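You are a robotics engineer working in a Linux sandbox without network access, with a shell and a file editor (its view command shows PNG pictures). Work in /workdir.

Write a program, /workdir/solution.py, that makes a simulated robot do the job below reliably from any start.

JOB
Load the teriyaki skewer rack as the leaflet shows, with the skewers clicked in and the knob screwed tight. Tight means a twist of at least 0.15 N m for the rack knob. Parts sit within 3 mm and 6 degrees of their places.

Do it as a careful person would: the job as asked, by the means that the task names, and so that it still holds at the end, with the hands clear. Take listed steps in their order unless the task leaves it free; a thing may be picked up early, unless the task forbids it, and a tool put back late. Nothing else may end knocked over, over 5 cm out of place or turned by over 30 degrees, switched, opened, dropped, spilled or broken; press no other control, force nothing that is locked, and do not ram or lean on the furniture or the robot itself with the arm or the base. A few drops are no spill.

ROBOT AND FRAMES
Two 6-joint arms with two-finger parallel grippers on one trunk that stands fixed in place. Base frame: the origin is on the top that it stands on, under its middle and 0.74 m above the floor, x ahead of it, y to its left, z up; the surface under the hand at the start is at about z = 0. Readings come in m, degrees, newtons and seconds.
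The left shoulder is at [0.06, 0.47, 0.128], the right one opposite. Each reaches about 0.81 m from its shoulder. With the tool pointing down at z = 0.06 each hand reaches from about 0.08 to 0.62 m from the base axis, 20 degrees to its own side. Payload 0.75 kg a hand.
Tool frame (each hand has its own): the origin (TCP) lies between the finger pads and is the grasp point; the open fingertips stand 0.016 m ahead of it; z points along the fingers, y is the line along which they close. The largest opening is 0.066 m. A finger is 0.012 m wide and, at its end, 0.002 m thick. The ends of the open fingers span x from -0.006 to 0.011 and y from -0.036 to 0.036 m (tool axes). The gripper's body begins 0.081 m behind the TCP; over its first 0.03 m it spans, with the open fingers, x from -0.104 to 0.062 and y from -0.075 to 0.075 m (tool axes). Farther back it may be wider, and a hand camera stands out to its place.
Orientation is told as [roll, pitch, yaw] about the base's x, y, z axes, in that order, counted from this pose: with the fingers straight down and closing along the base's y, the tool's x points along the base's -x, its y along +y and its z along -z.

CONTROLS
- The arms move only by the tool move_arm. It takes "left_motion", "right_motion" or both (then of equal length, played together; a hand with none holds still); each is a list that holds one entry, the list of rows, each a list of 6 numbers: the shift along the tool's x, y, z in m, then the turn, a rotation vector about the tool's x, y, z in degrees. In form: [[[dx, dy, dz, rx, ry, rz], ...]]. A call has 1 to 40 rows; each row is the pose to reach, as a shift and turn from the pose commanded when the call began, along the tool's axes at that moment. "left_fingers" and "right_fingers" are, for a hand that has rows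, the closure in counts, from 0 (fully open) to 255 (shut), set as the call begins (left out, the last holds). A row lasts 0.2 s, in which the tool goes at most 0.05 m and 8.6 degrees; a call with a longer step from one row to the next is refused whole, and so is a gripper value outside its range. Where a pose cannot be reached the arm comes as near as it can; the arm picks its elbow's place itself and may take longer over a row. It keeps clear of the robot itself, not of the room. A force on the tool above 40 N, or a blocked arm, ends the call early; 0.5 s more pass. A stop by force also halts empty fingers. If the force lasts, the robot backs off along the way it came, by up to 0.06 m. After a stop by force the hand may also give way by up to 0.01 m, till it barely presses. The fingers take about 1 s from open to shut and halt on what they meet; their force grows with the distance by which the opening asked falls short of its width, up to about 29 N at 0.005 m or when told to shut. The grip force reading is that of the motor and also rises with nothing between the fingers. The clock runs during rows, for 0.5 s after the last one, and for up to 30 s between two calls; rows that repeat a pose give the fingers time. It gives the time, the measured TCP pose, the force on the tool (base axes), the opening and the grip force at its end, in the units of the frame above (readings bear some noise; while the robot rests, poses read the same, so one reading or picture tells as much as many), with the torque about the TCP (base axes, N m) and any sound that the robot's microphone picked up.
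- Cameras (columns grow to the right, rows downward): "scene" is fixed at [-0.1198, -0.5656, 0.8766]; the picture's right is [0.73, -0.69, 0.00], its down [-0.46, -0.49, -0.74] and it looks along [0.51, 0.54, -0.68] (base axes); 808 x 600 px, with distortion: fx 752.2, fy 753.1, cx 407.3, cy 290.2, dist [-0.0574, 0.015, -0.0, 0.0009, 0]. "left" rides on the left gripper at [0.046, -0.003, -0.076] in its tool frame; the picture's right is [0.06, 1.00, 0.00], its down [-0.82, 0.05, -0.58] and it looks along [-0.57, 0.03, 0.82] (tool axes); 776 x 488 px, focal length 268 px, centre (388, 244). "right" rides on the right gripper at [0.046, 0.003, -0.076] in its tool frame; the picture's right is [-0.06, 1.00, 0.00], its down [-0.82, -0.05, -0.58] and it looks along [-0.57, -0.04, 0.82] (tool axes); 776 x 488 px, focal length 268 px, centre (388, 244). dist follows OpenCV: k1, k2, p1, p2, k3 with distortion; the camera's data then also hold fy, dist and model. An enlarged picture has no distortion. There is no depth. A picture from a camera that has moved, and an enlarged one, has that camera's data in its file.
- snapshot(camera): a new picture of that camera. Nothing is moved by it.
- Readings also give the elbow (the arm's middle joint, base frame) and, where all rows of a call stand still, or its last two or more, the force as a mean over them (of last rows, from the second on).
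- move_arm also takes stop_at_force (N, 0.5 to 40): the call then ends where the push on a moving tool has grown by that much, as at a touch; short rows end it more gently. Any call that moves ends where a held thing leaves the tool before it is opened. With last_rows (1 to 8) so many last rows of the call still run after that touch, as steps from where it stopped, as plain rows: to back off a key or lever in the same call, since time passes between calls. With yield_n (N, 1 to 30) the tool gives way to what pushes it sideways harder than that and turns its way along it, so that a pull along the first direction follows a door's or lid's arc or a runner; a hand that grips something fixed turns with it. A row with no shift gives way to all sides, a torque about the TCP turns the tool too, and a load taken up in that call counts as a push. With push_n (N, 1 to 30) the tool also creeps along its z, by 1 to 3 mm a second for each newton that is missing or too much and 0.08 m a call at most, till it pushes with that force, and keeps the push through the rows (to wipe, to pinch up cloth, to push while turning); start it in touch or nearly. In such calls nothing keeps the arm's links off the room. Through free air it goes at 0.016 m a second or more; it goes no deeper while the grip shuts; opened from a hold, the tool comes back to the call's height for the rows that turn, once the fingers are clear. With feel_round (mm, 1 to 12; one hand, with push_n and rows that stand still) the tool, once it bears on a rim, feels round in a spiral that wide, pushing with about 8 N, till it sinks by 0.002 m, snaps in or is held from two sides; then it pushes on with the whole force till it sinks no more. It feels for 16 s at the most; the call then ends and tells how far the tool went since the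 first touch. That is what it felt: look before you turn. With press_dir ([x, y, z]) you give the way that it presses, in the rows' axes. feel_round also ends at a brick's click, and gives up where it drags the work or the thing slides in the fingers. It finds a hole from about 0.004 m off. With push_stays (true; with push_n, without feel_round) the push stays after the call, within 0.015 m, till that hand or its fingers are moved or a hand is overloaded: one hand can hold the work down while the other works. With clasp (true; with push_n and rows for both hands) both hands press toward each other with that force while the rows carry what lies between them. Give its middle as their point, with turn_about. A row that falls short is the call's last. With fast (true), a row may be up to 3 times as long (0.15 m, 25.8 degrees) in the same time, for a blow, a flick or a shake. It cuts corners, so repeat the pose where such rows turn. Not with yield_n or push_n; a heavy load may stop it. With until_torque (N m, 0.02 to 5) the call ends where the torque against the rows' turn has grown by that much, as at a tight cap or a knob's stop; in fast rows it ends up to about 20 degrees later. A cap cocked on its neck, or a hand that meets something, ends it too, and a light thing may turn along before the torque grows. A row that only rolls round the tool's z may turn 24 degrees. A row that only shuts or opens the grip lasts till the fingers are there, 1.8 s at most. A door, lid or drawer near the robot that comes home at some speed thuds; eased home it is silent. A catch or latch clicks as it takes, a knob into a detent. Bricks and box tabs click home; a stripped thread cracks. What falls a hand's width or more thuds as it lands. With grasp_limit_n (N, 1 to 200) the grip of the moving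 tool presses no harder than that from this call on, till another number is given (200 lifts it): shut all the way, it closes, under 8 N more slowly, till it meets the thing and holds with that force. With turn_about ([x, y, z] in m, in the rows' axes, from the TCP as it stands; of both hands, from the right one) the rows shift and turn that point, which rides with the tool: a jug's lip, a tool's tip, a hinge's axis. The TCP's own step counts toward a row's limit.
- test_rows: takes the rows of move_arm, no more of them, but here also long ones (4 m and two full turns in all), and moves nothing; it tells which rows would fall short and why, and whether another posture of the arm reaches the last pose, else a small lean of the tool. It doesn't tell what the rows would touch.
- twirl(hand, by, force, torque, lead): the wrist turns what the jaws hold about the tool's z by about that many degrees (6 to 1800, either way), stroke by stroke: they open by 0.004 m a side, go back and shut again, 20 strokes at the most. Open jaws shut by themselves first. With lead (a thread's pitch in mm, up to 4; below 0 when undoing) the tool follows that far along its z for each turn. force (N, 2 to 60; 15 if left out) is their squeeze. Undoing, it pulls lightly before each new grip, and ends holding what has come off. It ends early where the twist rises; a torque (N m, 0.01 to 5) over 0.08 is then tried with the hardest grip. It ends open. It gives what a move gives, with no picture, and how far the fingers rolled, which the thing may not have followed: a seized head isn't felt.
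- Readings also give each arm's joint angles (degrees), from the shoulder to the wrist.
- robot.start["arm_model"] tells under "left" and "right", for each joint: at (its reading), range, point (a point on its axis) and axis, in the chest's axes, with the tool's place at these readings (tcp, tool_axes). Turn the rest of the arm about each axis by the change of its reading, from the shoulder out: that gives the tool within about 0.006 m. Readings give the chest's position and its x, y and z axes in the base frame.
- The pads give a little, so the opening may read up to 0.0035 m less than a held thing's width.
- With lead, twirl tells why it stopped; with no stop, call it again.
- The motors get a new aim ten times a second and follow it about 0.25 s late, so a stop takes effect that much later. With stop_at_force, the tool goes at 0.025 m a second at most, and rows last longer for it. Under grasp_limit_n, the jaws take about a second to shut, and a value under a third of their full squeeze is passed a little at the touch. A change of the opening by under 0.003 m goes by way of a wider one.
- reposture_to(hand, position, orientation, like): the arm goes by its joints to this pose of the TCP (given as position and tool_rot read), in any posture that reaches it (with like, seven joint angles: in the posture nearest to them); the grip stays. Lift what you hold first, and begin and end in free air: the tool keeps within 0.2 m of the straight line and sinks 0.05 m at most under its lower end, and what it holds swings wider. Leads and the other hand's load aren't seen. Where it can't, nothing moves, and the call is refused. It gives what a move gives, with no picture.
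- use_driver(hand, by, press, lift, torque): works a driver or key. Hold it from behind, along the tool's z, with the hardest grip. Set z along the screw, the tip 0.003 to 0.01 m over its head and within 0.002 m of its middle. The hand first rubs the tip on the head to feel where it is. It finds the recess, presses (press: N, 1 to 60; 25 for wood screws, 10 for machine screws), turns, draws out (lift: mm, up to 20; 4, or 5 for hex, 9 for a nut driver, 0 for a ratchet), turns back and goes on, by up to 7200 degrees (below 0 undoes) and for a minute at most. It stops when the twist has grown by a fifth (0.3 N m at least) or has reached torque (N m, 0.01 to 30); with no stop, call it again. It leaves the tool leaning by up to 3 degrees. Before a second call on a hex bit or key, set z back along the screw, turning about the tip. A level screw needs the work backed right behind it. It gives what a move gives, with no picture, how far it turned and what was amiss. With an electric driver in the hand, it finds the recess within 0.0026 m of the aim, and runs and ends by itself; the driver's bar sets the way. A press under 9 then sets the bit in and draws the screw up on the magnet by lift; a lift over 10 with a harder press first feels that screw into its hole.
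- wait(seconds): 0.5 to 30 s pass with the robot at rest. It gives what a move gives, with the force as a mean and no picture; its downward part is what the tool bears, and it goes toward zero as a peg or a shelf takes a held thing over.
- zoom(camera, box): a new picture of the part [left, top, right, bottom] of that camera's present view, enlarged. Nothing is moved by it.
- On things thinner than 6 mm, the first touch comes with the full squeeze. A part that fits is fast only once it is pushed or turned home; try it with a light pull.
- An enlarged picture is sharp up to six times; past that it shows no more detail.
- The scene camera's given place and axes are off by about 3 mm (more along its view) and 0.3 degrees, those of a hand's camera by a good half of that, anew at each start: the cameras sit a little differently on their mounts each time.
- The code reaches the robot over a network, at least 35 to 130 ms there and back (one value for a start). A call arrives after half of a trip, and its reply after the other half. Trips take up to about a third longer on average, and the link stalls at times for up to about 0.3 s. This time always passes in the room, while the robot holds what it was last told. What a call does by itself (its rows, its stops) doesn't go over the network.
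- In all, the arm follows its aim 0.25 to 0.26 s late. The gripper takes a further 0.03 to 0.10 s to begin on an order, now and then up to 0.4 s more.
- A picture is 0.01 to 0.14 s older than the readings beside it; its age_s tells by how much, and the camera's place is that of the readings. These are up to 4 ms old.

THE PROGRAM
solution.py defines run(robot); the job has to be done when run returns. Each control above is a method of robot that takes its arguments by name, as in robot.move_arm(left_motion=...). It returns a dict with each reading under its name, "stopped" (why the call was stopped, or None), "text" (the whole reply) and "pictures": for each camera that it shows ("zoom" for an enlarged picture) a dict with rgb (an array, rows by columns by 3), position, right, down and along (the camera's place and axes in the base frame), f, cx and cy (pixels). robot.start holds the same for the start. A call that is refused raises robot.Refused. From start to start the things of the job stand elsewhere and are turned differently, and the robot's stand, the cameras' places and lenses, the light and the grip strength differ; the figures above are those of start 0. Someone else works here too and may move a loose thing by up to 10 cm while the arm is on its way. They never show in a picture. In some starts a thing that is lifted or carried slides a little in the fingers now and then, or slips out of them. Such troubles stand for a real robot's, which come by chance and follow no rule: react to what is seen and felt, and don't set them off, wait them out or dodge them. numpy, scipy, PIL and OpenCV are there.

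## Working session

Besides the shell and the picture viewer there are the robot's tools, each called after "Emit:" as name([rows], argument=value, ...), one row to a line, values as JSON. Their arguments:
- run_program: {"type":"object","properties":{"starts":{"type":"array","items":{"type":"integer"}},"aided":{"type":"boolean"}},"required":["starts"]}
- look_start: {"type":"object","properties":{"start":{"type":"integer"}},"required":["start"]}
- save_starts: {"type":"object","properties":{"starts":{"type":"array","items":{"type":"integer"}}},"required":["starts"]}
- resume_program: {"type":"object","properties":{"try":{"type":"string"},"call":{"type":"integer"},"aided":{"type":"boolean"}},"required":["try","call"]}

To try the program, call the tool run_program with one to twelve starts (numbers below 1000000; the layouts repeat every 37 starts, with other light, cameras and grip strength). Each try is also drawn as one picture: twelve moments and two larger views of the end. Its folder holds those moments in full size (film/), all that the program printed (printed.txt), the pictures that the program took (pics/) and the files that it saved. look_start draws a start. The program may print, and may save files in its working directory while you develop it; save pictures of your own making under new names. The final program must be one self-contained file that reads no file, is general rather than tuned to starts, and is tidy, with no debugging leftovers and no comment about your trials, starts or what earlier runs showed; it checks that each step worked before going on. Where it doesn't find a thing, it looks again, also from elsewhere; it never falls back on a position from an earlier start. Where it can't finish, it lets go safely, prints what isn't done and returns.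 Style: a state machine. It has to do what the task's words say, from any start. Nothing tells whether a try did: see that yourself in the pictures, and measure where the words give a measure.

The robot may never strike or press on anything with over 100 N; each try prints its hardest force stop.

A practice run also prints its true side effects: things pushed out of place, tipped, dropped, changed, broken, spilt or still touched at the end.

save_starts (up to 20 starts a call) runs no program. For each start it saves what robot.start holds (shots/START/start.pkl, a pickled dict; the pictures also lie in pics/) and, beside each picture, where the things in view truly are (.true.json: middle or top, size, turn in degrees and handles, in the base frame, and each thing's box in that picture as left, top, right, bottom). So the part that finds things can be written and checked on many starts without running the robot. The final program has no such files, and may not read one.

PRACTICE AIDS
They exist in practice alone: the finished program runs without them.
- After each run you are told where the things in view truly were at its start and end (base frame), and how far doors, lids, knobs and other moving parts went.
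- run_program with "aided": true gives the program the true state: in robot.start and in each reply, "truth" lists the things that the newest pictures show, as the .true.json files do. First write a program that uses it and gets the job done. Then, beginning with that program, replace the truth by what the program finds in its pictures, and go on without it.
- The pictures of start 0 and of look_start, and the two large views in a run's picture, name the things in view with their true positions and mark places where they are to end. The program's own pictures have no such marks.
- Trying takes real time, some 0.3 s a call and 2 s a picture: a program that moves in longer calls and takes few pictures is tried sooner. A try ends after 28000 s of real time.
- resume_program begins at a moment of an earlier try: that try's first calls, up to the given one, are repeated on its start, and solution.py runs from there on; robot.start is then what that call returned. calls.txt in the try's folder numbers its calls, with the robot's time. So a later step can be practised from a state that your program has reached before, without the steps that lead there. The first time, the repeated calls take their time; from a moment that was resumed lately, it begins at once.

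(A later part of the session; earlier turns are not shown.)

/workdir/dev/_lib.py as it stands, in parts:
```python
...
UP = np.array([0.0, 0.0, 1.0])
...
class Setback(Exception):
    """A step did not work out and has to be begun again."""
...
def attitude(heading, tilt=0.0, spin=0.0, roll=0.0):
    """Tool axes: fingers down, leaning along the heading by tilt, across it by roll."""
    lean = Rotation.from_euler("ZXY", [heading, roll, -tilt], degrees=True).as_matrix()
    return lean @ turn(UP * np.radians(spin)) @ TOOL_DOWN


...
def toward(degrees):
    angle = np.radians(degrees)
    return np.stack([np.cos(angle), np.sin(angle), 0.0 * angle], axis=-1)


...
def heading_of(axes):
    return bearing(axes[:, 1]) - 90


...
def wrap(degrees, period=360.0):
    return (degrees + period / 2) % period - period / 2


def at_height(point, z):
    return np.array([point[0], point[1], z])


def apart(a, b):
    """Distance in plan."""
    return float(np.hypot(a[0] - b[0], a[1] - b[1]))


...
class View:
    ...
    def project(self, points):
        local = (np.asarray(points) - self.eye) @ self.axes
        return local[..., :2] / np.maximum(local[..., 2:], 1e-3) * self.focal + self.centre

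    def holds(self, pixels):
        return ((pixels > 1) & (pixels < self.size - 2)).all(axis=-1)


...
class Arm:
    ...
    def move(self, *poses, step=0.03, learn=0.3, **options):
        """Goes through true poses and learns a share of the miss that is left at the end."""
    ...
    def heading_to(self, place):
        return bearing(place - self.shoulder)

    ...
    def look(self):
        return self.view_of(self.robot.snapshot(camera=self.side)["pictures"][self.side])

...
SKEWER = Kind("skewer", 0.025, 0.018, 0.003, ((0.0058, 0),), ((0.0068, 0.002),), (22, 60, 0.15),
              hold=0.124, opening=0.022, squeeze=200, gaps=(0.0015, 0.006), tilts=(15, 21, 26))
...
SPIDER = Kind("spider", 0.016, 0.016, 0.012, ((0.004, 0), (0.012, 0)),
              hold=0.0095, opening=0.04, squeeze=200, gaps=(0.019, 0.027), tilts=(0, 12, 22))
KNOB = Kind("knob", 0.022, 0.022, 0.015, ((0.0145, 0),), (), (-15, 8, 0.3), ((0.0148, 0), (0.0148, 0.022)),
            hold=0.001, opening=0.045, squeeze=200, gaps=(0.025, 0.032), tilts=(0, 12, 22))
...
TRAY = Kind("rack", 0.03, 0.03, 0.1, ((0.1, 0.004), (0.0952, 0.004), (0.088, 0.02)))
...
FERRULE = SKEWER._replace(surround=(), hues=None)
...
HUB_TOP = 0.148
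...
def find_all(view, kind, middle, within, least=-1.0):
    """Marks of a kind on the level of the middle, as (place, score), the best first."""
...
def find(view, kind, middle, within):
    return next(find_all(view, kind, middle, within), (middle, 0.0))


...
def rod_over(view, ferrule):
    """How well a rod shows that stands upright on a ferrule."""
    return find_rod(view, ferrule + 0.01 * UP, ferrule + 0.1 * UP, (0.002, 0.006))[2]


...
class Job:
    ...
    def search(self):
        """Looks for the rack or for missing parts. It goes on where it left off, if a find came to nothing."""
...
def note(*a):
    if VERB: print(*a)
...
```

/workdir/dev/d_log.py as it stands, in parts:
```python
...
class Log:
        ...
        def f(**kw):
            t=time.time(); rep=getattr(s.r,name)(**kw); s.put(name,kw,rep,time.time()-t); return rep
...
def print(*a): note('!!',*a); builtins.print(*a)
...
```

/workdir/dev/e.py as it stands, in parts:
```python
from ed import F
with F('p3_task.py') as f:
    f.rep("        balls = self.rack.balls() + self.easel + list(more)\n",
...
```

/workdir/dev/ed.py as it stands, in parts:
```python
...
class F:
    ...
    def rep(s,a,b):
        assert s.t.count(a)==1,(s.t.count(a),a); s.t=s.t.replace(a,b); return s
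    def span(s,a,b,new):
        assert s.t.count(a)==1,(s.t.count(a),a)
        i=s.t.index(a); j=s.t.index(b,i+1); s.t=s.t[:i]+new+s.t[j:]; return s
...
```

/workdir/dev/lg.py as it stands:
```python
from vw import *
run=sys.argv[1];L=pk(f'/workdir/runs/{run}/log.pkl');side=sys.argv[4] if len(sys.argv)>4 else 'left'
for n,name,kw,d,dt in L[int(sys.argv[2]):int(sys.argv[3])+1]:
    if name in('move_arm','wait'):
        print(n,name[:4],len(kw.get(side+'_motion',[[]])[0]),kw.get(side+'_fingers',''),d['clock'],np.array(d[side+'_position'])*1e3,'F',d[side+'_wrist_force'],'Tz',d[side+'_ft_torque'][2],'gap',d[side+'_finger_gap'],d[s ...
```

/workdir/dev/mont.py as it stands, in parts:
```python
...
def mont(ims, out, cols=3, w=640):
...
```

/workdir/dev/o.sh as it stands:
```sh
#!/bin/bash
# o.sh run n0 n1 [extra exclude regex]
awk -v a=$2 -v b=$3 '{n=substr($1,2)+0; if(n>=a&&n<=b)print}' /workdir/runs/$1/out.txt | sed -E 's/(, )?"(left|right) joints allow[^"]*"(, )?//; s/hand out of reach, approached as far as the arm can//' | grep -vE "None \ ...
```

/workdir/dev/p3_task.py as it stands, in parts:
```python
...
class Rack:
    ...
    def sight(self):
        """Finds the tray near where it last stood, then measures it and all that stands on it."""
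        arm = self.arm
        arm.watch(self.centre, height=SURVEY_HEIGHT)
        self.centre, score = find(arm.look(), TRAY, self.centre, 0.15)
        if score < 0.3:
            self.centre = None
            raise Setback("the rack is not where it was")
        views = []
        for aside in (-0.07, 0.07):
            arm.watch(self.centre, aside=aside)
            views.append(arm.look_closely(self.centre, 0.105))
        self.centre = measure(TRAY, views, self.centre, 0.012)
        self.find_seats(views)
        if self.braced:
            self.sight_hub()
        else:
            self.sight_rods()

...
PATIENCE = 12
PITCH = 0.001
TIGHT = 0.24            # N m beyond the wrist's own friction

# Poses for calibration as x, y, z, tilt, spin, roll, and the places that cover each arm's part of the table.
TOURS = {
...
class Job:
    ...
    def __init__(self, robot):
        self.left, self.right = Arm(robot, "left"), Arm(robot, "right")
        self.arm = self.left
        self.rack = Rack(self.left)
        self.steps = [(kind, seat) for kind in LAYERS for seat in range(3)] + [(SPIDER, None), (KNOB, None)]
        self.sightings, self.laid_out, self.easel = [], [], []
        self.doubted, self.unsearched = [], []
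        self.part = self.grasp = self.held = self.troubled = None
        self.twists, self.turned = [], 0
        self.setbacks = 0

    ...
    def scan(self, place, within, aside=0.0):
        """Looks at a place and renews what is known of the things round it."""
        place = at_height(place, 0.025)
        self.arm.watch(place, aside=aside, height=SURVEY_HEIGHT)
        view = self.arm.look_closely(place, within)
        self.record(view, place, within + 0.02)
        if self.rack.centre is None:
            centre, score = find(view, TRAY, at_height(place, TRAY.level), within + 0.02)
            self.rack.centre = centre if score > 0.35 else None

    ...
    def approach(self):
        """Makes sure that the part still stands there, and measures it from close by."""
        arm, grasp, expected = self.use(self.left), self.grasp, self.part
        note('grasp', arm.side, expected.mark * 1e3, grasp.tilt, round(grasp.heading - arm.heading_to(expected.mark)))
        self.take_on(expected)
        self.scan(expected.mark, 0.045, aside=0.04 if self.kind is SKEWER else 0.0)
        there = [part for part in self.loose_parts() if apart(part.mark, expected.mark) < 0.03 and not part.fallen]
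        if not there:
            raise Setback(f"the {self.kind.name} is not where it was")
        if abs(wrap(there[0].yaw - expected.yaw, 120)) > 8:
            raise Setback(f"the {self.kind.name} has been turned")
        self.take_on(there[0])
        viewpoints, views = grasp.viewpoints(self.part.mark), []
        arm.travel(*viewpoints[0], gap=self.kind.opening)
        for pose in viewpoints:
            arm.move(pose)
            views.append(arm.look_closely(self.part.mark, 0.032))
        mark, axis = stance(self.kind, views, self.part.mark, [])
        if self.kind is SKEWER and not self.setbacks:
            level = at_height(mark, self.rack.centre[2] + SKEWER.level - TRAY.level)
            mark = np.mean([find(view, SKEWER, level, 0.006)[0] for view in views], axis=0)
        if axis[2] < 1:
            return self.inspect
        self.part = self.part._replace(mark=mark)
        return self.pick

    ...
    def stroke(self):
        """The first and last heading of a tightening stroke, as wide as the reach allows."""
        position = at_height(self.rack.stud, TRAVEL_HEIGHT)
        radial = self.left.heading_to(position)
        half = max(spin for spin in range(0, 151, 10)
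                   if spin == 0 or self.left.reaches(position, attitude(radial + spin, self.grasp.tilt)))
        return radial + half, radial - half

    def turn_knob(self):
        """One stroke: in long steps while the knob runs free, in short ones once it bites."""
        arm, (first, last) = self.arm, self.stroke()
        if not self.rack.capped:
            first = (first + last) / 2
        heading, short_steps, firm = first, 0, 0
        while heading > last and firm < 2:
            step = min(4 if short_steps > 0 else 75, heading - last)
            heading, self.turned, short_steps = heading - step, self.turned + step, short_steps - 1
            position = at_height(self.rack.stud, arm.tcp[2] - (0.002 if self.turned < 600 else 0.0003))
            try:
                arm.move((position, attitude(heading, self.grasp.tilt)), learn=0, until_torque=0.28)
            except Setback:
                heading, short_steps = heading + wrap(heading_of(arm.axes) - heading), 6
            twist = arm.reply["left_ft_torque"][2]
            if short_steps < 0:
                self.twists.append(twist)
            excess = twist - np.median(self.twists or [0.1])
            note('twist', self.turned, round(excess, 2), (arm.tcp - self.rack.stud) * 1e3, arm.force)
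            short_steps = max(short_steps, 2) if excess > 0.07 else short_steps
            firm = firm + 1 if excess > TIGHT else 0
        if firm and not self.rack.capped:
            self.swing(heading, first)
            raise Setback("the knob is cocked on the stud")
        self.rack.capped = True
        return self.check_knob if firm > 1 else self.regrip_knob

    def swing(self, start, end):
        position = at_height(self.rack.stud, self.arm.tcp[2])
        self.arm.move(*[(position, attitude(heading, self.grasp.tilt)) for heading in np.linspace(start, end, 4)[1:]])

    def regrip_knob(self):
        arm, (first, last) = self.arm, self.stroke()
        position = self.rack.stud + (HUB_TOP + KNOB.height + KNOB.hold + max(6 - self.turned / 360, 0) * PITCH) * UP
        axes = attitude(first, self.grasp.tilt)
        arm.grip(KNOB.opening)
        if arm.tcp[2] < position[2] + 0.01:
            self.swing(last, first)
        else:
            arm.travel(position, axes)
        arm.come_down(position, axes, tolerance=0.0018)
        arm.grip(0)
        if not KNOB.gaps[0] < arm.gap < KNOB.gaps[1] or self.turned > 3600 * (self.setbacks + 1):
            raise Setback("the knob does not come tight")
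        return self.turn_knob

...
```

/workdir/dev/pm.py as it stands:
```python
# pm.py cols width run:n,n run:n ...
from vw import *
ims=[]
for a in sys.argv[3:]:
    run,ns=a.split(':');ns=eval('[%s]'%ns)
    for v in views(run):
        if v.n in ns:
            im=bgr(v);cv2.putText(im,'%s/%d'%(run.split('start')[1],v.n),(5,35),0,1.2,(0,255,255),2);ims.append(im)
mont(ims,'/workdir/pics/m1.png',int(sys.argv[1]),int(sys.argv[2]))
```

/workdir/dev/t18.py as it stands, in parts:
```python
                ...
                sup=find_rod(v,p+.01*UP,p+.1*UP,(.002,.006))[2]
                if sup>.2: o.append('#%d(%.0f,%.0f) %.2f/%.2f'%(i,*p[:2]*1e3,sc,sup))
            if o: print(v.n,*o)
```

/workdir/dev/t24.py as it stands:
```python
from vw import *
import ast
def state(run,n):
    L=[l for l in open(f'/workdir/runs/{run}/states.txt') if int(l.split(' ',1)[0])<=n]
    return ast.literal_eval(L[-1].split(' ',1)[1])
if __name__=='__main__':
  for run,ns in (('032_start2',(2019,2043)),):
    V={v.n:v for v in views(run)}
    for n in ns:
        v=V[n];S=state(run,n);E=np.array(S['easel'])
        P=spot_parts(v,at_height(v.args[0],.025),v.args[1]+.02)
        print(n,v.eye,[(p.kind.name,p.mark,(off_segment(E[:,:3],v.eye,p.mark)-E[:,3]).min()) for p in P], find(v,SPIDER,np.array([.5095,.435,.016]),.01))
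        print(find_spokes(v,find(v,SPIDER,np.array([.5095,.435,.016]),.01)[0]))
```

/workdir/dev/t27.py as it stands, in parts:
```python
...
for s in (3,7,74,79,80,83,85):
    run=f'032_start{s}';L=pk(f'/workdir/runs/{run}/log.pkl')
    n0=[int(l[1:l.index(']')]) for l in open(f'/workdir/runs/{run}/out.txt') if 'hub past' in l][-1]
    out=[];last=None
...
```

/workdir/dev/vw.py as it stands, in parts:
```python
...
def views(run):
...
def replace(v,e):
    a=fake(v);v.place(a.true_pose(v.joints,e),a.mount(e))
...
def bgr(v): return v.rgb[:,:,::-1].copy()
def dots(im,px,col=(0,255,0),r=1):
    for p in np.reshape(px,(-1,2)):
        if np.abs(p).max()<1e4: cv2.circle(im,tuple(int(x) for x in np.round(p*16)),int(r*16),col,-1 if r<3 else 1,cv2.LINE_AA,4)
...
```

```bash
cd /workdir/dev; cat > x.py <<'E'
from ed import F
with F('p3_task.py') as f:
    f.rep('''        self.centre, score = find(arm.look(), TRAY, self.centre, 0.15)
        if score < 0.3:''','''        self.centre, score = find(arm.look(), TRAY, self.centre, 0.15)
        if score < 0.2:''')
    f.rep("centre if score > 0.35 else None","centre if score > (0.35 if self.rack.seats is None else 0.23) else None")
    f.rep("self.scan(expected.mark, 0.045, aside=0.04 if self.kind is SKEWER else 0.0)","self.scan(expected.mark, 0.085 if self.kind is SPIDER else 0.045, aside=0.04 * (self.kind is SKEWER))")
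    f.rep('''PITCH = 0.001
TIGHT = 0.24            # N m beyond the wrist's own friction
''','''PITCH = 0.001
THREAD = 6 * 360        # degrees from the stud's tip to the knob's seat
TIGHT = 0.15            # N m beyond the wrist's own friction
''')
    f.span("    def turn_knob(self):","    def swing(self",'''    def is_tight(self):
        """The twist has to pass the mark by far twice, or by less several times, since its reading is coarse."""
        return np.clip(np.array(self.twists) - np.median(self.twists or [0]) - TIGHT, 0, 0.1).sum() > 0.19

    def turn_knob(self):
        """One stroke: in long steps while the knob runs free, in short ones near its seat and once it bites."""
        arm, rack, (first, last) = self.arm, self.rack, self.stroke()
        if not rack.capped:
            first = (first + last) / 2
        heading, gap, short_steps = first, arm.gap, 0
        while heading > last and arm.gap > gap - 0.0012 and not self.is_tight():
            step = min(4 if short_steps > 0 else 75 if self.turned < THREAD - 200 else 12, heading - last)
            heading, self.turned, short_steps = heading - step, self.turned + step, short_steps - 1
            position = at_height(rack.stud, arm.tcp[2] - (0.002 if self.turned < 600 else step / 360 * PITCH))
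            try:
                arm.move((position, attitude(heading, self.grasp.tilt)), learn=0, until_torque=0.28)
            except Setback:
                heading, short_steps = heading + wrap(heading_of(arm.axes) - heading), 6
            rack.stud = rack.stud + step / 300 * at_height(arm.tcp - rack.stud, 0)
            self.twists.append(arm.reply["left_ft_torque"][2])
            note('twist', self.turned, round(self.twists[-1] - np.median(self.twists), 2), (arm.tcp - rack.stud) * 1e3, arm.force, arm.gap)
            if self.twists[-1] > np.median(self.twists) + 0.07:
                short_steps = max(short_steps, 2)
        if self.is_tight() and not rack.capped:
            self.swing(first)
            raise Setback("the knob is cocked on the stud")
        rack.capped = True
        return self.check_knob if self.is_tight() else self.regrip_knob

''')
    f.span("    def swing(self","    def regrip_knob",'''    def swing(self, end):
        """Turns the hand about the stud to a heading, the way that the wrist has open."""
        arm = self.arm
        position = at_height(self.rack.stud, arm.tcp[2])
        start = arm.heading_to(position) + wrap(heading_of(arm.axes) - arm.heading_to(position))
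        arm.move(*[(position, attitude(heading, self.grasp.tilt)) for heading in np.linspace(start, end, 4)[1:]])

''')
    f.rep("self.swing(last, first)","self.swing(first)")
    f.rep('''        position = self.rack.stud + (HUB_TOP + KNOB.height + KNOB.hold + max(6 - self.turned / 360, 0) * PITCH) * UP
        axes = attitude(first, self.grasp.tilt)
''','''        rise = max(THREAD - self.turned, 0) / 360 * PITCH
        position = self.rack.stud + (HUB_TOP + rise + KNOB.height + KNOB.hold) * UP
        axes = attitude(first, self.grasp.tilt)
''')
    f.rep("self.twists, self.turned = [], 0\n        return self.turn_knob","self.twists, self.turned = [WRIST_FRICTION] * 8, 0\n        return self.turn_knob")
    f.rep("np.median(self.twists or [0])","np.median(self.twists)")
    f.rep("TIGHT = 0.15            # N m beyond the wrist's own friction\n","TIGHT = 0.15            # N m beyond the wrist's own friction\nWRIST_FRICTION = 0.1    # N m, until it has been measured\n")
E
python x.py; cat ed.py; H=60 W=170 ./o.sh 032_start1 138 300 "lags"
```

```text
import sys
class F:
    def __init__(s,fn): s.fn=fn; s.t=open(fn).read()
    def rep(s,a,b):
        assert s.t.count(a)==1,(s.t.count(a),a); s.t=s.t.replace(a,b); return s
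    def span(s,a,b,new):
        assert s.t.count(a)==1,(s.t.count(a),a)
        i=s.t.index(a); j=s.t.index(b,i+1); s.t=s.t[:i]+new+s.t[j:]; return s
    def __enter__(s): return s
    def __exit__(s,e,*a):
        if e is None: open(s.fn,'w').write(s.t)
[140] truth skewer rack [379. 95. 94.] [ 43.67 -190.59 58.38] tilt 0 yaw -179
[140] held [ 32.04 0. 120.61] [ 2.32 1.45 -0.62] 0.45 0.0034
[145] truth skewer rack [379. 95. 94.] [-37.76 39.22 141.47] tilt 0 yaw -127
[145] held [ 34.37 1.45 120. ] [ 5.45 -0.1 -1.46] 0.18 0.0037
[145] !! seat_skewer: the skewer has slid in the fingers
[145] -- recover
[148] put [150. 105. 0.] 0 1
[168] truth chicken chunk [158. 268. 20.] [160.82 48.31 137.31] tilt 0 yaw 161
[168] set down [-0.91 -4.69 15.31] [-76.51 -4.41 110.43 -3.11 58.38 -0.18]
[174] seen kn(246,69)
[178] -- sight_rack
[184] rack [385.34 104.91 32.35] -0.37 3.22
[188] -- search
[190] seen kn(246,69) sk(156,109)
[190] ===== 19 skewer 1 setbacks 2 clock 284.2 real 507
[192] grasp left [427.11 327.38 25. ] 15 50
[194] seen sk(427,327)
[199] measure skewer [427.14 327.18 26.41] [0.44 0.47] 0.02
[199] measure skewer [427.11 327.19 26.14] [0.39 0.46] 0.03
[204] at grasp [ 0.15 -0.46 -0.86] [ 2. -1.9 2.4]
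[207] truth chicken chunk [240. 327. 20.] [165.44 89.24 129.95] tilt 0 yaw 71
[207] held [ 31.79 0. 118.96] [ 1.37 1.42 -0.37] 0.45 0.0036
[212] truth skewer rack [379. 95. 94.] [-38.71 39.63 142.78] tilt 0 yaw -127
[212] held [ 33.16 1.42 118.59] [ 0.48 -0.28 -0.13] 0.36 0.0036
[212] socket [-0.4 0.01 0. ] 0.41
[230] probe 0 [ 0.38 0.22 -16.49] [ 2. -1.3 0.6]
[233] >> move_arm None ['heard: snap']
[233] in socket [ 1.14 -0.3 -0.58] [0.1 0.5 9.8]
[245] ===== 18 skewer 2 setbacks 0 clock 359.2 real 589
[247] grasp left [156.4 109.34 25. ] 15 0
[249] seen 
[249] !! approach: the skewer is not where it was
[249] -- recover
[253] -- sight_rack
[259] rack [385.18 104.61 31.15] -0.37 2.75
[267] -- search
[269] seen kn(246,69)
[271] seen kn(246,69)
[273] seen kn(237,71) sk(147,101)
[273] ===== 18 skewer 2 setbacks 1 clock 404.5 real 676
[275] grasp left [146.79 101.16 25. ] 15 0
[277] seen 
[277] !! approach: the skewer is not where it was
[277] -- recover
[281] -- sight_rack
[287] rack [385.14 104.39 31.45] -0.36 2.8
[295] -- search
[297] seen kn(246,69)
[299] seen kn(246,69)
```

```bash
cd /workdir/dev; python pm.py 3 520 032_start1:140,145,168,190,249,273
```

```text
(no output)
```

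View /workdir/pics/m1.png

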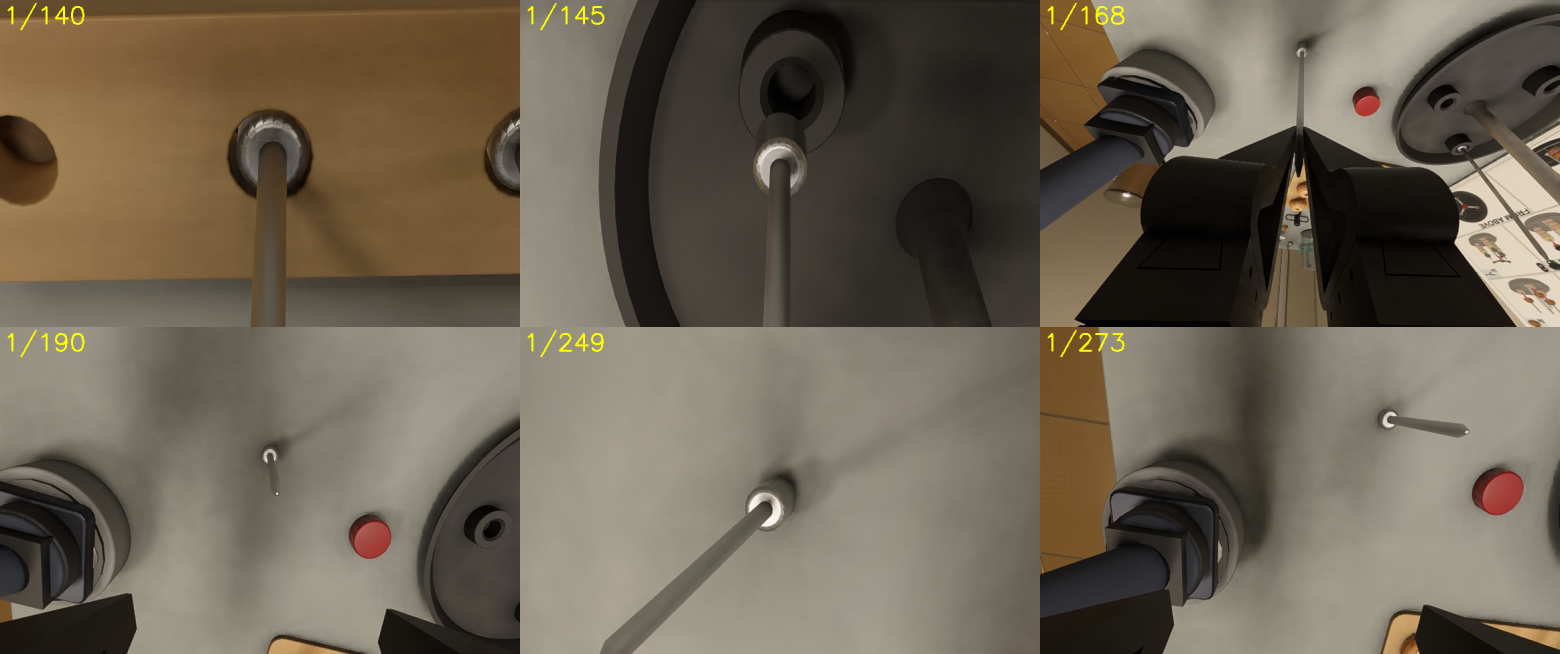

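```bash
cd /workdir/dev; cat > t28.py <<'E'
from t24 import *
sel=[]
for s in (1,79,80,74):
    run=f'032_start{s}'
    ns=[int(l[1:l.index(']')]) for l in open(f'/workdir/runs/{run}/out.txt') if 'skewer is not where' in l][:3]
    V={v.n:v for v in views(run)}
    for n in ns:
        v=V[n];o=[]
        for z in (.025,.018,.03):
            P=list(itertools.islice(find_all(v,FERRULE,at_height(v.args[0],z),.065),2))
            o.append(' '.join('(%.0f,%.0f) %.2f/%.2f'%(p[0]*1e3,p[1]*1e3,s,rod_over(v,p)) for p,s in P[:1]))
        print(s,n,v.args[0][:2]*1e3,*o,sep=' | ')
    if ns: sel.append(f'{run}:'+','.join(map(str,ns[:2])))
os.system('python pm.py 4 400 '+' '.join(sel))
E
python t28.py
```

```text
1 | 249 | [156.4  109.34] | (151,102) 0.33/0.67 | (153,106) 0.32/0.42 | (152,104) 0.32/0.59
1 | 277 | [146.79 101.16] | (153,107) 0.33/0.28 | (152,106) 0.32/0.35 | (153,108) 0.33/0.26
1 | 305 | [146.79  99.58] | (152,107) 0.35/0.27 | (152,106) 0.35/0.39 | (153,108) 0.35/0.25
79 | 167 | [350.92 216.84] | (351,217) 0.30/0.45 | (351,216) 0.37/0.46 | (350,218) 0.27/0.44
79 | 187 | [350.9 217.2] | (350,217) 0.31/0.37 | (351,216) 0.38/0.37 | (352,223) 0.30/0.23
79 | 207 | [351.09 216.39] | (351,221) 0.28/0.29 | (350,216) 0.34/0.40 | (351,222) 0.28/0.25
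80 | 242 | [410.91 368.93] | (411,368) 0.42/0.14 | (412,368) 0.42/0.17 | (411,369) 0.42/0.14
80 | 264 | [411.89 367.37] | (411,368) 0.42/0.15 | (413,368) 0.43/0.17 | (411,369) 0.42/0.15
80 | 288 | [413.36 283.69] | (413,285) 0.47/0.03 | (413,284) 0.47/0.03 | (413,286) 0.48/0.04
74 | 214 | [387.8 194.6] | (387,193) 0.34/0.02 | (386,193) 0.34/0.02 | (386,194) 0.33/0.02
```

View /workdir/pics/m1.png

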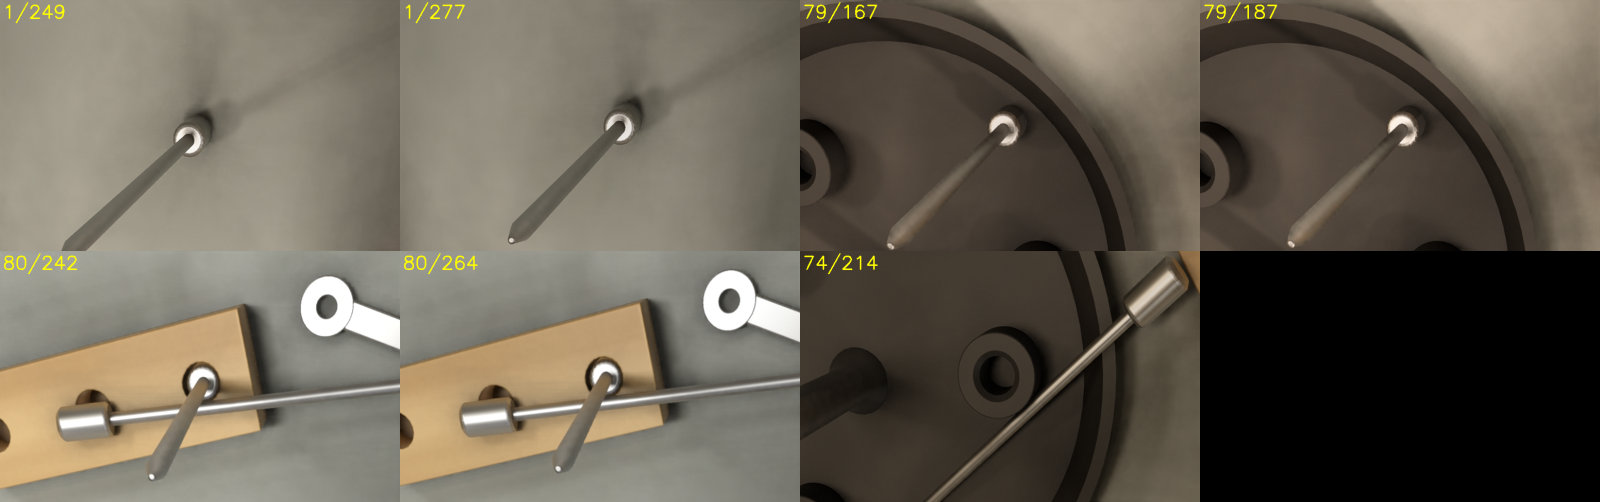

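```bash
cd /workdir/dev; cat > t29.py <<'E'
import glob,re,collections,os
C=collections.Counter();D=collections.defaultdict(list)
for r in sorted(glob.glob('/workdir/runs/0[123]*')):
    if not os.path.exists(r+'/out.txt'): continue
    kind=None;nm=os.path.basename(r).replace('_start','/')[1:]
    for l in open(r+'/out.txt'):
        m=re.search(r'===== \d+ (\w+)',l)
        if m: kind=m.group(1)
        if 'at grasp' in l or '] gripped' in l: C[kind]+=1
        if '!!' in l and 'left the tool' in l and 'INJ' not in l: D[kind].append(nm+':'+l.split()[2][:4])
        if 'SLID' in l or 'has slid' in l: D[str(kind)+' slid'].append(nm)
print(C)
for k,v in D.items(): print(k,len(v),*v)
E
python t29.py; H=45 W=150 ./o.sh 032_start74 95 215 "lags|truth|-- |rack \["; H=22 W=150 ./o.sh 032_start80 146 240 "lags|truth|-- |rack \["
```

```text
Counter({'chicken': 158, 'broccoli': 131, 'pineapple': 108, 'mushroom': 102, None: 92, 'skewer': 87, 'spider': 27, 'knob': 22})
mushroom 1 23/0:pick
pineapple slid 2 24/0 24/0
broccoli slid 3 24/0 24/0 24/0
spider 1 24/0:seat
chicken slid 9 29/1 29/1 29/121 29/121 29/121 29/7 32/2 32/2 32/83
knob slid 1 29/121
broccoli 9 29/3:ferr 29/3:ferr 32/41:put_ 32/41:put_ 32/41:put_ 32/41:put_ 32/7:put_ 32/82:put_ 32/82:reco
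skewer slid 2 31/40 32/1
mushroom slid 2 31/43 31/45
pineapple 3 32/2:put_ 32/3:put_ 32/82:pick
knob 1 32/41:seat
chicken 3 32/83:thre 32/83:pick 32/83:pick
spider slid 1 32/83
[95] DROP skewer 0.21 [401.2 240.94 234.69]
[95] !! seat_skewer: INJECTED: the held thing left the tool
[109] seen sk(408,365) sk(407,323) sk*(399,246)
[109] ===== 20 skewer 0 setbacks 1 clock 190.6 real 410
[113] flat [405.75 268.82 25. ] 270.25 0.21114720404148102
[113] flat [404.33 267.67 25. ] 268.75 0.2647702693939209
[113] stance left [405.59 268.66 22.4 ] [-0. -1. -0.04]
[115] seen sk(408,365) sk(408,323) sk*(402,221)
[115] ===== 20 skewer 0 setbacks 1 clock 204.3 real 429
[119] flat [403.66 218.68 25. ] 274.75 0.275793194770813
[119] flat [401.08 244.56 25. ] 271.0 0.23217056691646576
[119] stance left [399.7 230.4 38.97] [ 0.08 -0.99 -0.1 ]
[120] rescue [-85.38 -30. 0.1 95.79] spin -41 0
[140] gripped [ 0.68 -2.41 -1.01] 0.0 [-51.2 52.56 47.8 17.6 104.05 35.62]
[140] !! inspect: the fingers have missed the skewer
[154] seen br(390,-31) ch(385,192)
[156] seen ch(386,193) ch(386,97)
[158] seen br(381,-30) sk*(397,241)
[160] seen pi(317,-32) mu(245,-29) br(388,-36) sk*(404,105)
[160] ===== 20 skewer 0 setbacks 2 clock 284.8 real 546
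[164] flat [403.21 129.12 25. ] 90.5 0.11112608015537262
[166] seen ch(300,147)
[168] seen sk(407,365) sk(407,323) sk*(403,220)
[168] ===== 20 skewer 0 setbacks 2 clock 307.9 real 597
[172] flat [403.56 219.67 25. ] 274.75 0.2745862901210785
[172] flat [400.83 243.55 25. ] 271.75 0.1846965104341507
[172] stance left [400.14 230.62 35.46] [ 0.08 -0.99 -0.08]
[173] rescue [-85.26 -30. 0.1 94.47] spin -41 0
[194] gripped [-1.29 0.47 1.62] 0.0 [-51.13 52.23 48.36 17.71 104.47 35.64]
[194] !! inspect: the fingers have missed the skewer
[208] seen ch(387,97) sk*(397,241)
[210] seen sk(388,195)
[210] ===== 20 skewer 0 setbacks 3 clock 370.9 real 674
[212] grasp left [387.8 194.6 25. ] 15 -50
[214] seen 
[214] !! approach: the skewer is not where it was
[146] DROP skewer -0.37 [411.23 326.05 236.86]
[146] !! seat_skewer: INJECTED: the held thing left the tool
[164] seen sp(428,464) sk(411,369)
[166] seen sk(411,369)
[168] seen sk(412,368) sp(429,464) sk(430,392)
[168] ===== 19 skewer 1 setbacks 1 clock 270.4 real 524
[170] grasp left [429.53 391.85 25. ] 15 75
[172] seen sk(413,368)
[177] measure skewer [411.9 367.91 26.43] [0.33 0.33] 0.04
[177] measure skewer [411.86 367.88 26.09] [0.28 0.3 ] 0.01
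[182] at grasp [-0.03 -0.54 -0.25] [ 5.2 -2.7 -0.2]
[184] !! pick: the fingers have missed the skewer
[202] seen sp(428,464) sk*(413,296)
[204] seen sk(411,368)
[206] seen sp(428,465) sk(411,369)
[208] seen ch(310,358) ch(238,359) ch(311,430) ch(312,502) ch(239,431) ch(240,503) sp(428,464)
[210] seen kn(183,199) ch(310,358) ch(238,359)
[212] seen 
[214] seen ch(238,359) ch(311,430) ch(239,431) ch(240,503) ch(310,358) ch(293,492)
[216] seen br(401,-15)
[218] seen br(398,-30) pi*(334,-24)
[220] seen pi(334,-28) mu(263,-23) br(399,-25)
```

```bash
cd /workdir/dev; H=32 W=150 ./o.sh 032_start74 216 520 "lags|truth|-- |rack \[|seen|=====|flat"; echo; for a in "41 2030 2077" "7 1560 1612"; do set -- $a; H=14 W=150 ./o.sh 032_start$1 $2 $3 "lags|-- |rack \[|seen|=====|>>"; done;  python lg.py 032_start7 1603 1611
```

```text
[264] grasp left [407.26 322.55 25. ] 15 25
[271] measure skewer [407.4 322.73 24.98] [0.43 0.47] 0.1
[271] measure skewer [407.51 322.68 24.43] [0.37 0.45] 0.07
[281] at grasp [-0.18 0.29 -1.49] [ 2.9 -0.6 1.6]
[284] held [ 31.28 -0. 118.46] [ 1.01 0.17 -0.27] 0.41 0.0032
[289] held [ 32.28 0.17 118.18] [-0.3 0.44 0.08] 0.46 0.0032
[289] socket [-0.18 -0.05 0. ] 0.39
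[306] probe 0 [ 0.26 0.45 -18.3 ] [-1.9 2.4 0.5]
[309] >> move_arm None ['heard: snap']
[309] in socket [ 1.18 0.97 -1.31] [-1.6 3.7 9. ]
[321] stance left [397.17 242.26 58. ] [ 0.08 -0.99 -0.12]
[361] grasp left [407.27 365.39 25. ] 15 0
[368] measure skewer [407.49 365.41 25.41] [0.43 0.46] 0.08
[368] measure skewer [407.51 365.38 25.06] [0.39 0.46] 0.04
[373] at grasp [-0.06 0.15 -0.46] [0.5 0.2 1.3]
[376] held [ 31.18 -0. 119.33] [ 0.14 -0.49 -0.04] 0.42 0.0031
[381] held [ 31.32 -0.49 119.29] [ 0.75 0.97 -0.2 ] 0.36 0.0031
[381] socket [-0.2 0.19 0. ] 0.4
[399] probe 0 [ 0.17 0.17 -14.26] [ 3.9 -4.2 0.1]
[402] >> move_arm None ['heard: snap']
[402] in socket [ 1.2 0.59 -0.36] [1.4 0.3 8.1]
[498] stance left [396.29 241.87 58.22] [ 0.1 -0.98 -0.16]

[2034] fit [136.37 61.4 17.29] tilt 47 -70 0.58
[2036] truth broccoli crown [139. 64. 17.] tilt 69
[2038] truth broccoli crown [139. 64. 17.] tilt 69
[2040] truth broccoli crown [139. 64. 17.] tilt 69
[2042] truth broccoli crown [139. 64. 17.] tilt 69
[2042] fit [136.73 60.86 15.83] tilt 57 -71 0.69
[2042] stance left [141.68 46.84 25.05] [ 0.28 -0.8 0.53]
[2043] rescue [-70.53 -20. -0.01 58.2 ] spin 9 0
[2060] truth broccoli crown [139. 64. 17.] [4.01 2.26 9.51] tilt 69 yaw -119
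[2063] gripped [-0.85 0.24 0.9 ] 0.0294 [-78.13 33.5 82.44 -0.32 84.09 -3.85]
[2065] put [150. 55. 0.] 25 1
[2076] !! put_down: stopped in row 2 (left hand): the held thing left the tool; the commanded pose is now the measured one
[1561] fit [145.71 75.76 18.06] tilt 64 -78 0.7
[1563] truth broccoli crown [138. 70. 17.] tilt 65
[1565] truth broccoli crown [138. 70. 17.] tilt 65
[1567] truth broccoli crown [138. 70. 17.] tilt 65
[1569] truth broccoli crown [138. 70. 17.] tilt 65
[1569] fit [146.72 75.07 17.36] tilt 56 -73 0.73
[1569] stance left [151.13 60.86 26.59] [ 0.25 -0.81 0.53]
[1570] rescue [-72.73 -20. -0.01 58.2 ] spin 5 0
[1588] truth broccoli crown [138. 70. 17.] [-2.28 -8.54 9.69] tilt 65 yaw -126
[1590] gripped [-0.39 0.54 -0.23] 0.0409 [-76.9 31.81 85.6 -3.4 84.25 -2.64]
[1592] put [150. 80. 0.] 25 1
[1611] !! put_down: stopped in row 2 (left hand): the held thing left the tool; the commanded pose is now the measured one
1603 move 2  2172.0 [153.6  82.7  36.4] F [-0.6, 0.4, 1.4] Tz 0.0 gap 0.0404 15.7 
1604 move 2  2173.0 [153.6  82.9  33.9] F [0.6, -1.5, 2.7] Tz -0.01 gap 0.0404 16.3 
1605 move 2  2174.0 [153.8  82.7  32.2] F [-0.2, -0.4, 1.8] Tz 0.0 gap 0.0404 16.2 
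1606 move 2  2175.0 [153.4  83.5  30.1] F [0.6, -0.7, 2.8] Tz 0.04 gap 0.0404 15.9 
1607 move 2  2176.0 [153.3  83.7  26.7] F [-0.1, 3.7, 0.6] Tz -0.03 gap 0.0404 15.9 
1608 move 2  2177.2 [153.4  82.7  24.7] F [0.7, 0.6, 1.6] Tz -0.03 gap 0.0404 16.0 
1609 move 2  2178.2 [153.4  83.2  22.6] F [-0.4, 0.7, 3.0] Tz 0.04 gap 0.0404 16.0 
1610 move 2  2179.2 [153.8  81.7  22.2] F [-0.4, 0.6, 5.6] Tz -0.08 gap 0.0404 16.2 
1611 move 2  2180.6 [154.4  82.9  18.3] F [0.0, 0.5, -1.6] Tz -0.04 gap 0.0214 0.1 ['stopped in row 2 (left hand): the held thing left the tool; ']
```

```bash
cd /workdir/dev; for s in 1 121 74 79 80 82 85; do echo == $s; grep -E "!!" ../runs/032_start$s/out.txt | grep -vE "(spider|skewer) is not where" | sed 's/!! //; s/INJECTED: the held thing left the tool/INJ/; s/the //g; s/stopped in row//' | cut -c1-56 | tr '\n' '|'; echo; done
```

```text
== 1
[145] seat_skewer: skewer has slid in fingers|[366] search: no skewer is to be seen|[501] GIVE UP skewer 2|[708] thread: INJ|[1097] thread: INJ|[1154] put_down:  7 (right hand): force on tool passed i|[1207] approach: broccoli is not where it was|[1305] approach: broccoli is not where it was|[1672] GIVE UP spider None|
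== 121
[389] approach: mushroom is not where it was|[664] search: no mushroom is to be seen|[831] search: no mushroom is to be seen|[835] GIVE UP mushroom 0|[882] approach: mushroom cannot be measured|[921] approach: mushroom cannot be measured|[1052] approach: mushroom cannot be measured|[1093] approach: mushroom cannot be measured|[1164] search: no mushroom is to be seen|[1231] search: no mushroom is to be seen|[1286] approach: mushroom cannot be measured|[1357] search: no mushroom is to be seen|[1412] approach: mushroom is not where it was|[1455] approach: mushroom cannot be measured|[1459] GIVE UP mushroom 2|[1947] thread: INJ|[2333] seat_spider: INJ|[2398] search: no spider is to be seen|[2461] search: no spider is to be seen|[2520] search: no spider is to be seen|[2599] search: no spider is to be seen|[2658] search: no spider is to be seen|[2719] search: no spider is to be seen|[2778] search: no spider is to be seen|[2782] GIVE UP spider None|
== 74
[95] seat_skewer: INJ|[140] inspect: fingers have missed skewer|[194] inspect: fingers have missed skewer|[451] search: no skewer is to be seen|[514] search: no skewer is to be seen|[571] put_down: hand has met something|[580] recover: hand has met something|[588] recover: hand has met something|[597] recover: hand has met something|[603] GIVE UP skewer 2|[618] approach: arm fell short|[716] thread: INJ|[1062] thread: INJ|[1257] thread: INJ|
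== 79
[145] seat_skewer: INJ|[455] GIVE UP skewer 2|[535] pick: arm fell short|[820] thread: INJ|[978] thread: INJ|
== 80
[146] seat_skewer: INJ|[184] pick: fingers have missed skewer|[356] pick: fingers have missed skewer|[362] GIVE UP skewer 1|[383] pick: fingers have missed skewer|[535] GIVE UP skewer 2|[616] thread: INJ|[706] thread: INJ|[872] pick: hand has met something|[901] pick: hand has met something|[929] pick: hand has met something|[966] seat_spider: INJ|
== 82
[95] seat_skewer: INJ|[185] seat_skewer: INJ|[352] thread: INJ|[661] thread: INJ|[862] thread: INJ|[1014] pick:  10 (left hand): held thing left tool; comm|[1223] thread: INJ|[1400] thread: INJ|[1557] thread: INJ|[1903] put_down:  2 (left hand): held thing left tool; c|[1907] recover:  10 (left hand): held thing left tool; c|[2022] thread: INJ|[2083] GIVE UP broccoli 2|[2156] seat_knob: INJ|[2358] GIVE UP knob None|
== 85
[274] thread: INJ|[543] thread: INJ|[703] thread: INJ|[898] thread: INJ|[1138] GIVE UP mushroom 2|[1164] thread: INJ|
```

```bash
cd /workdir/dev; H=12 W=170 ./o.sh 032_start1 1120 1160 "lags|-- |rack \[|seen|=====|>>|truth"; python lg.py 032_start1 1150 1155 right; H=12 W=170 ./o.sh 032_start121 380 392 "lags|-- |rack \[|=====|>>|truth";H=12 W=170 ./o.sh 032_start121 872 883 "lags|-- |rack \[|=====|>>|truth"; H=12 W=170 ./o.sh 032_start83 590 599 "lags|-- |rack \[|=====|>>|truth"; H=12 W=170 ./o.sh 032_start7 2212 2220 "lags|-- |rack \[|=====|>>|truth";  python pm.py 4 400 032_start121:389,880,882,1412 032_start83:596,598 032_start7:2217,2219
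```

```text
[1127] fit [ 378.51 -155.66 27.26] tilt 30 -69 0.69
[1127] measure broccoli [ 376.61 -153.01 44.8 ] [0.51 0.27] 0.24
[1127] measure broccoli [ 380.75 -152.61 38.62] [0.41 0.54] 1.38
[1127] measure broccoli [ 375.94 -154.25 50.19] [0.73 0.4 ] 0.84
[1127] measure broccoli [ 377.25 -155.89 50.62] [0.29 0.54] 0.75
[1127] measure broccoli [ 376.51 -153.35 45.52] [0.29 0.43] 0.0
[1127] measure broccoli [ 377.52 -154.39 47.09] [0.54 0.43] 1.53
[1127] stance right [ 383.8 -169.56 36.49] [ 0.3 -0.79 0.53]
[1128] rescue [110.86 40. -0.01 -58.2 ] spin 67 0
[1149] gripped [-0.43 0.36 0.55] 0.042 [ 27.45 24.12 104.9 52.29 58.1 -109.84]
[1151] put [150. 55. 0.] 75 1
[1154] !! put_down: stopped in row 7 (right hand): the force on the tool passed its limit at 40 N (the readings are from after the stop); the commanded pose is now the me
1150 move 13  1776.3 [ 375.3 -154.4   99.8] F [0.1, -0.3, -4.0] Tz -0.06 gap 0.042 14.5 
1152 move 26  1782.2 [141.3  52.6 241.4] F [-4.0, -9.7, -3.7] Tz -0.03 gap 0.042 14.3 
1153 move 19  1786.6 [143.9  56.  113.6] F [-1.0, -7.7, 18.5] Tz 0.08 gap 0.042 14.8 
1154 move 7  1788.6 [146.2  63.3  93.4] F [0.4, 0.5, -2.5] Tz 0.04 gap 0.042 14.6 ['stopped in row 7 (right hand): the force on the tool passed ']
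1155 move 1 255 1789.3 [146.7  67.1 111.2] F [-1.1, 1.5, -2.9] Tz -0.02 gap 0.042 14.3 
[385] pile [-0.35 1.61 0. ] 0.38
[387] grasp left [ 276.74 -165.46 32. ] 30 0
[389] seen pi(277,-170) pi*(298,-126)
[389] !! approach: the mushroom is not where it was
[872] seen 
[875] grasp left [202.59 3.44 32. ] 15 0
[877] seen mu(201,7)
[882] measure mushroom [222.85 -26.46 -36.99] [0.49 0.15] 0.56
[882] !! approach: the mushroom cannot be measured
[591] grasp left [ 205.33 -165.22 32. ] 23 0
[593] seen mu(200,-168) pi*(270,-172)
[598] measure mushroom [ 198.85 -159.36 41.04] [0.43 0.09] 3.83
[598] !! approach: the mushroom cannot be measured
[2212] grasp left [194.54 217.24 22. ] 0 0
[2214] seen kn(195,218)
[2219] fit [145.93 202.05 11.41] tilt 34 52 0.15
[2219] measure knob [194.55 202.19 22. ] [-0. -0.] 0.0
[2219] !! approach: the knob cannot be measured
```

View /workdir/pics/m1.png

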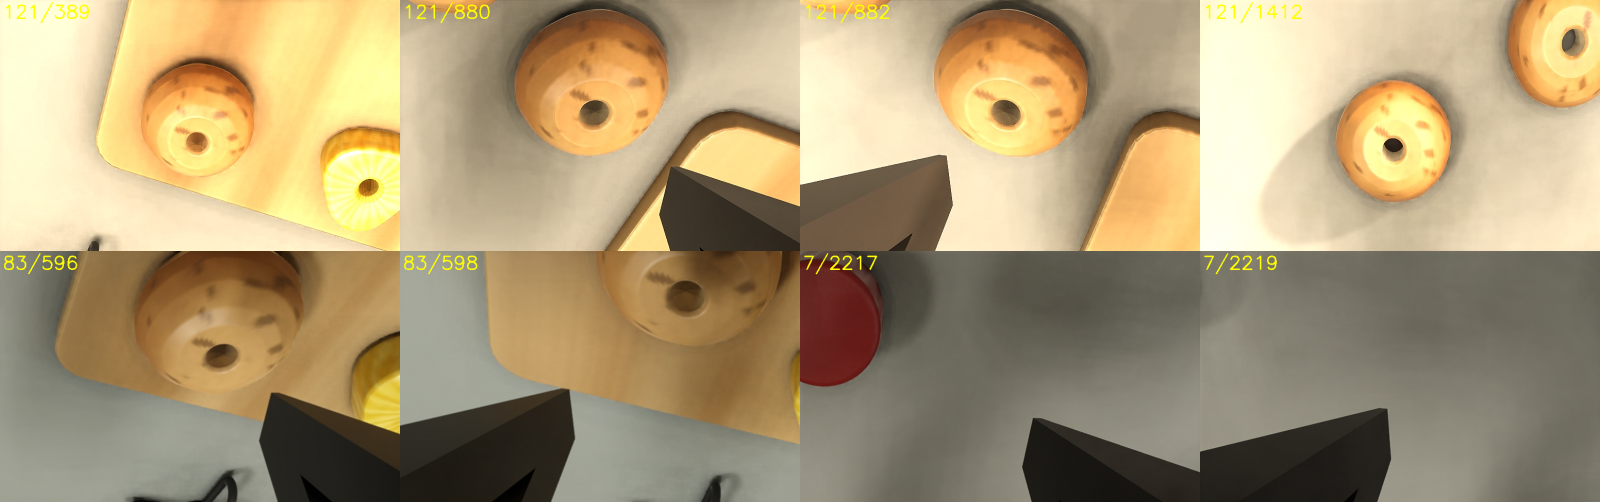

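View /workdir/start0/pics/000_scene.png

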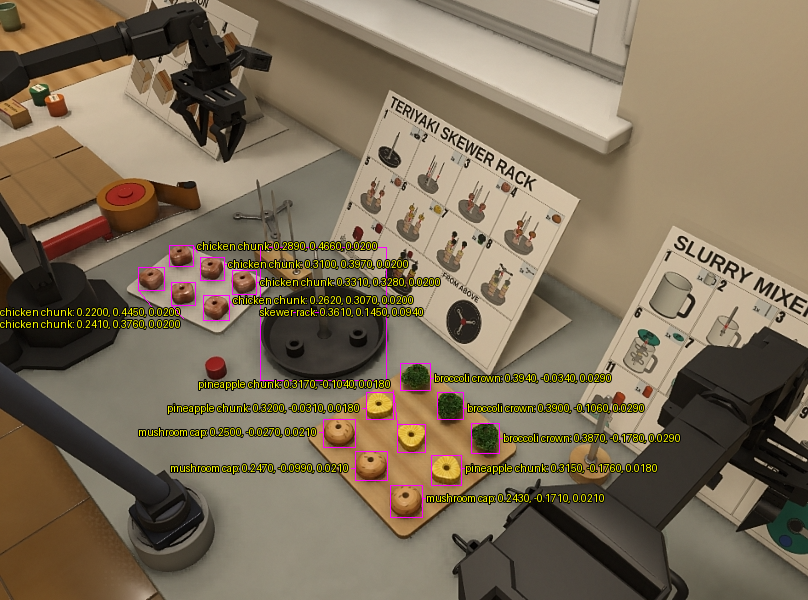

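```bash
cd /workdir/dev; cat > t30.py <<'E'
from t24 import *
ims=[]
for s in (1,2,3,7,41,74,80,85):
    V=views(f'032_start{s}')
    P=np.array([[.03,0,0],[.03,0,.15],[.12,.08,0],[.12,-.08,0],[-.04,0,0]])
    v=max([v for v in V if v.focal<500],key=lambda v:(v.holds(v.project(P))&(v.project(P)[:,1]<330)).sum()-apart(v.eye,(.15,0))*.1)
    im=bgr(v)
    for z in (0,.1,.2): dots(im,v.project(np.array([0,0,z])+.06*toward(np.arange(0,360,10))),(0,255,0),1)
    dots(im,v.project(np.array([.05,0,0])),(0,0,255),2);dots(im,v.project(np.array([.1,0,0])),(0,0,255),2)
    ims.append(im)
mont(ims,'/workdir/pics/m1.png',4,400)
E
python t30.py
```

```text
(no output)
```

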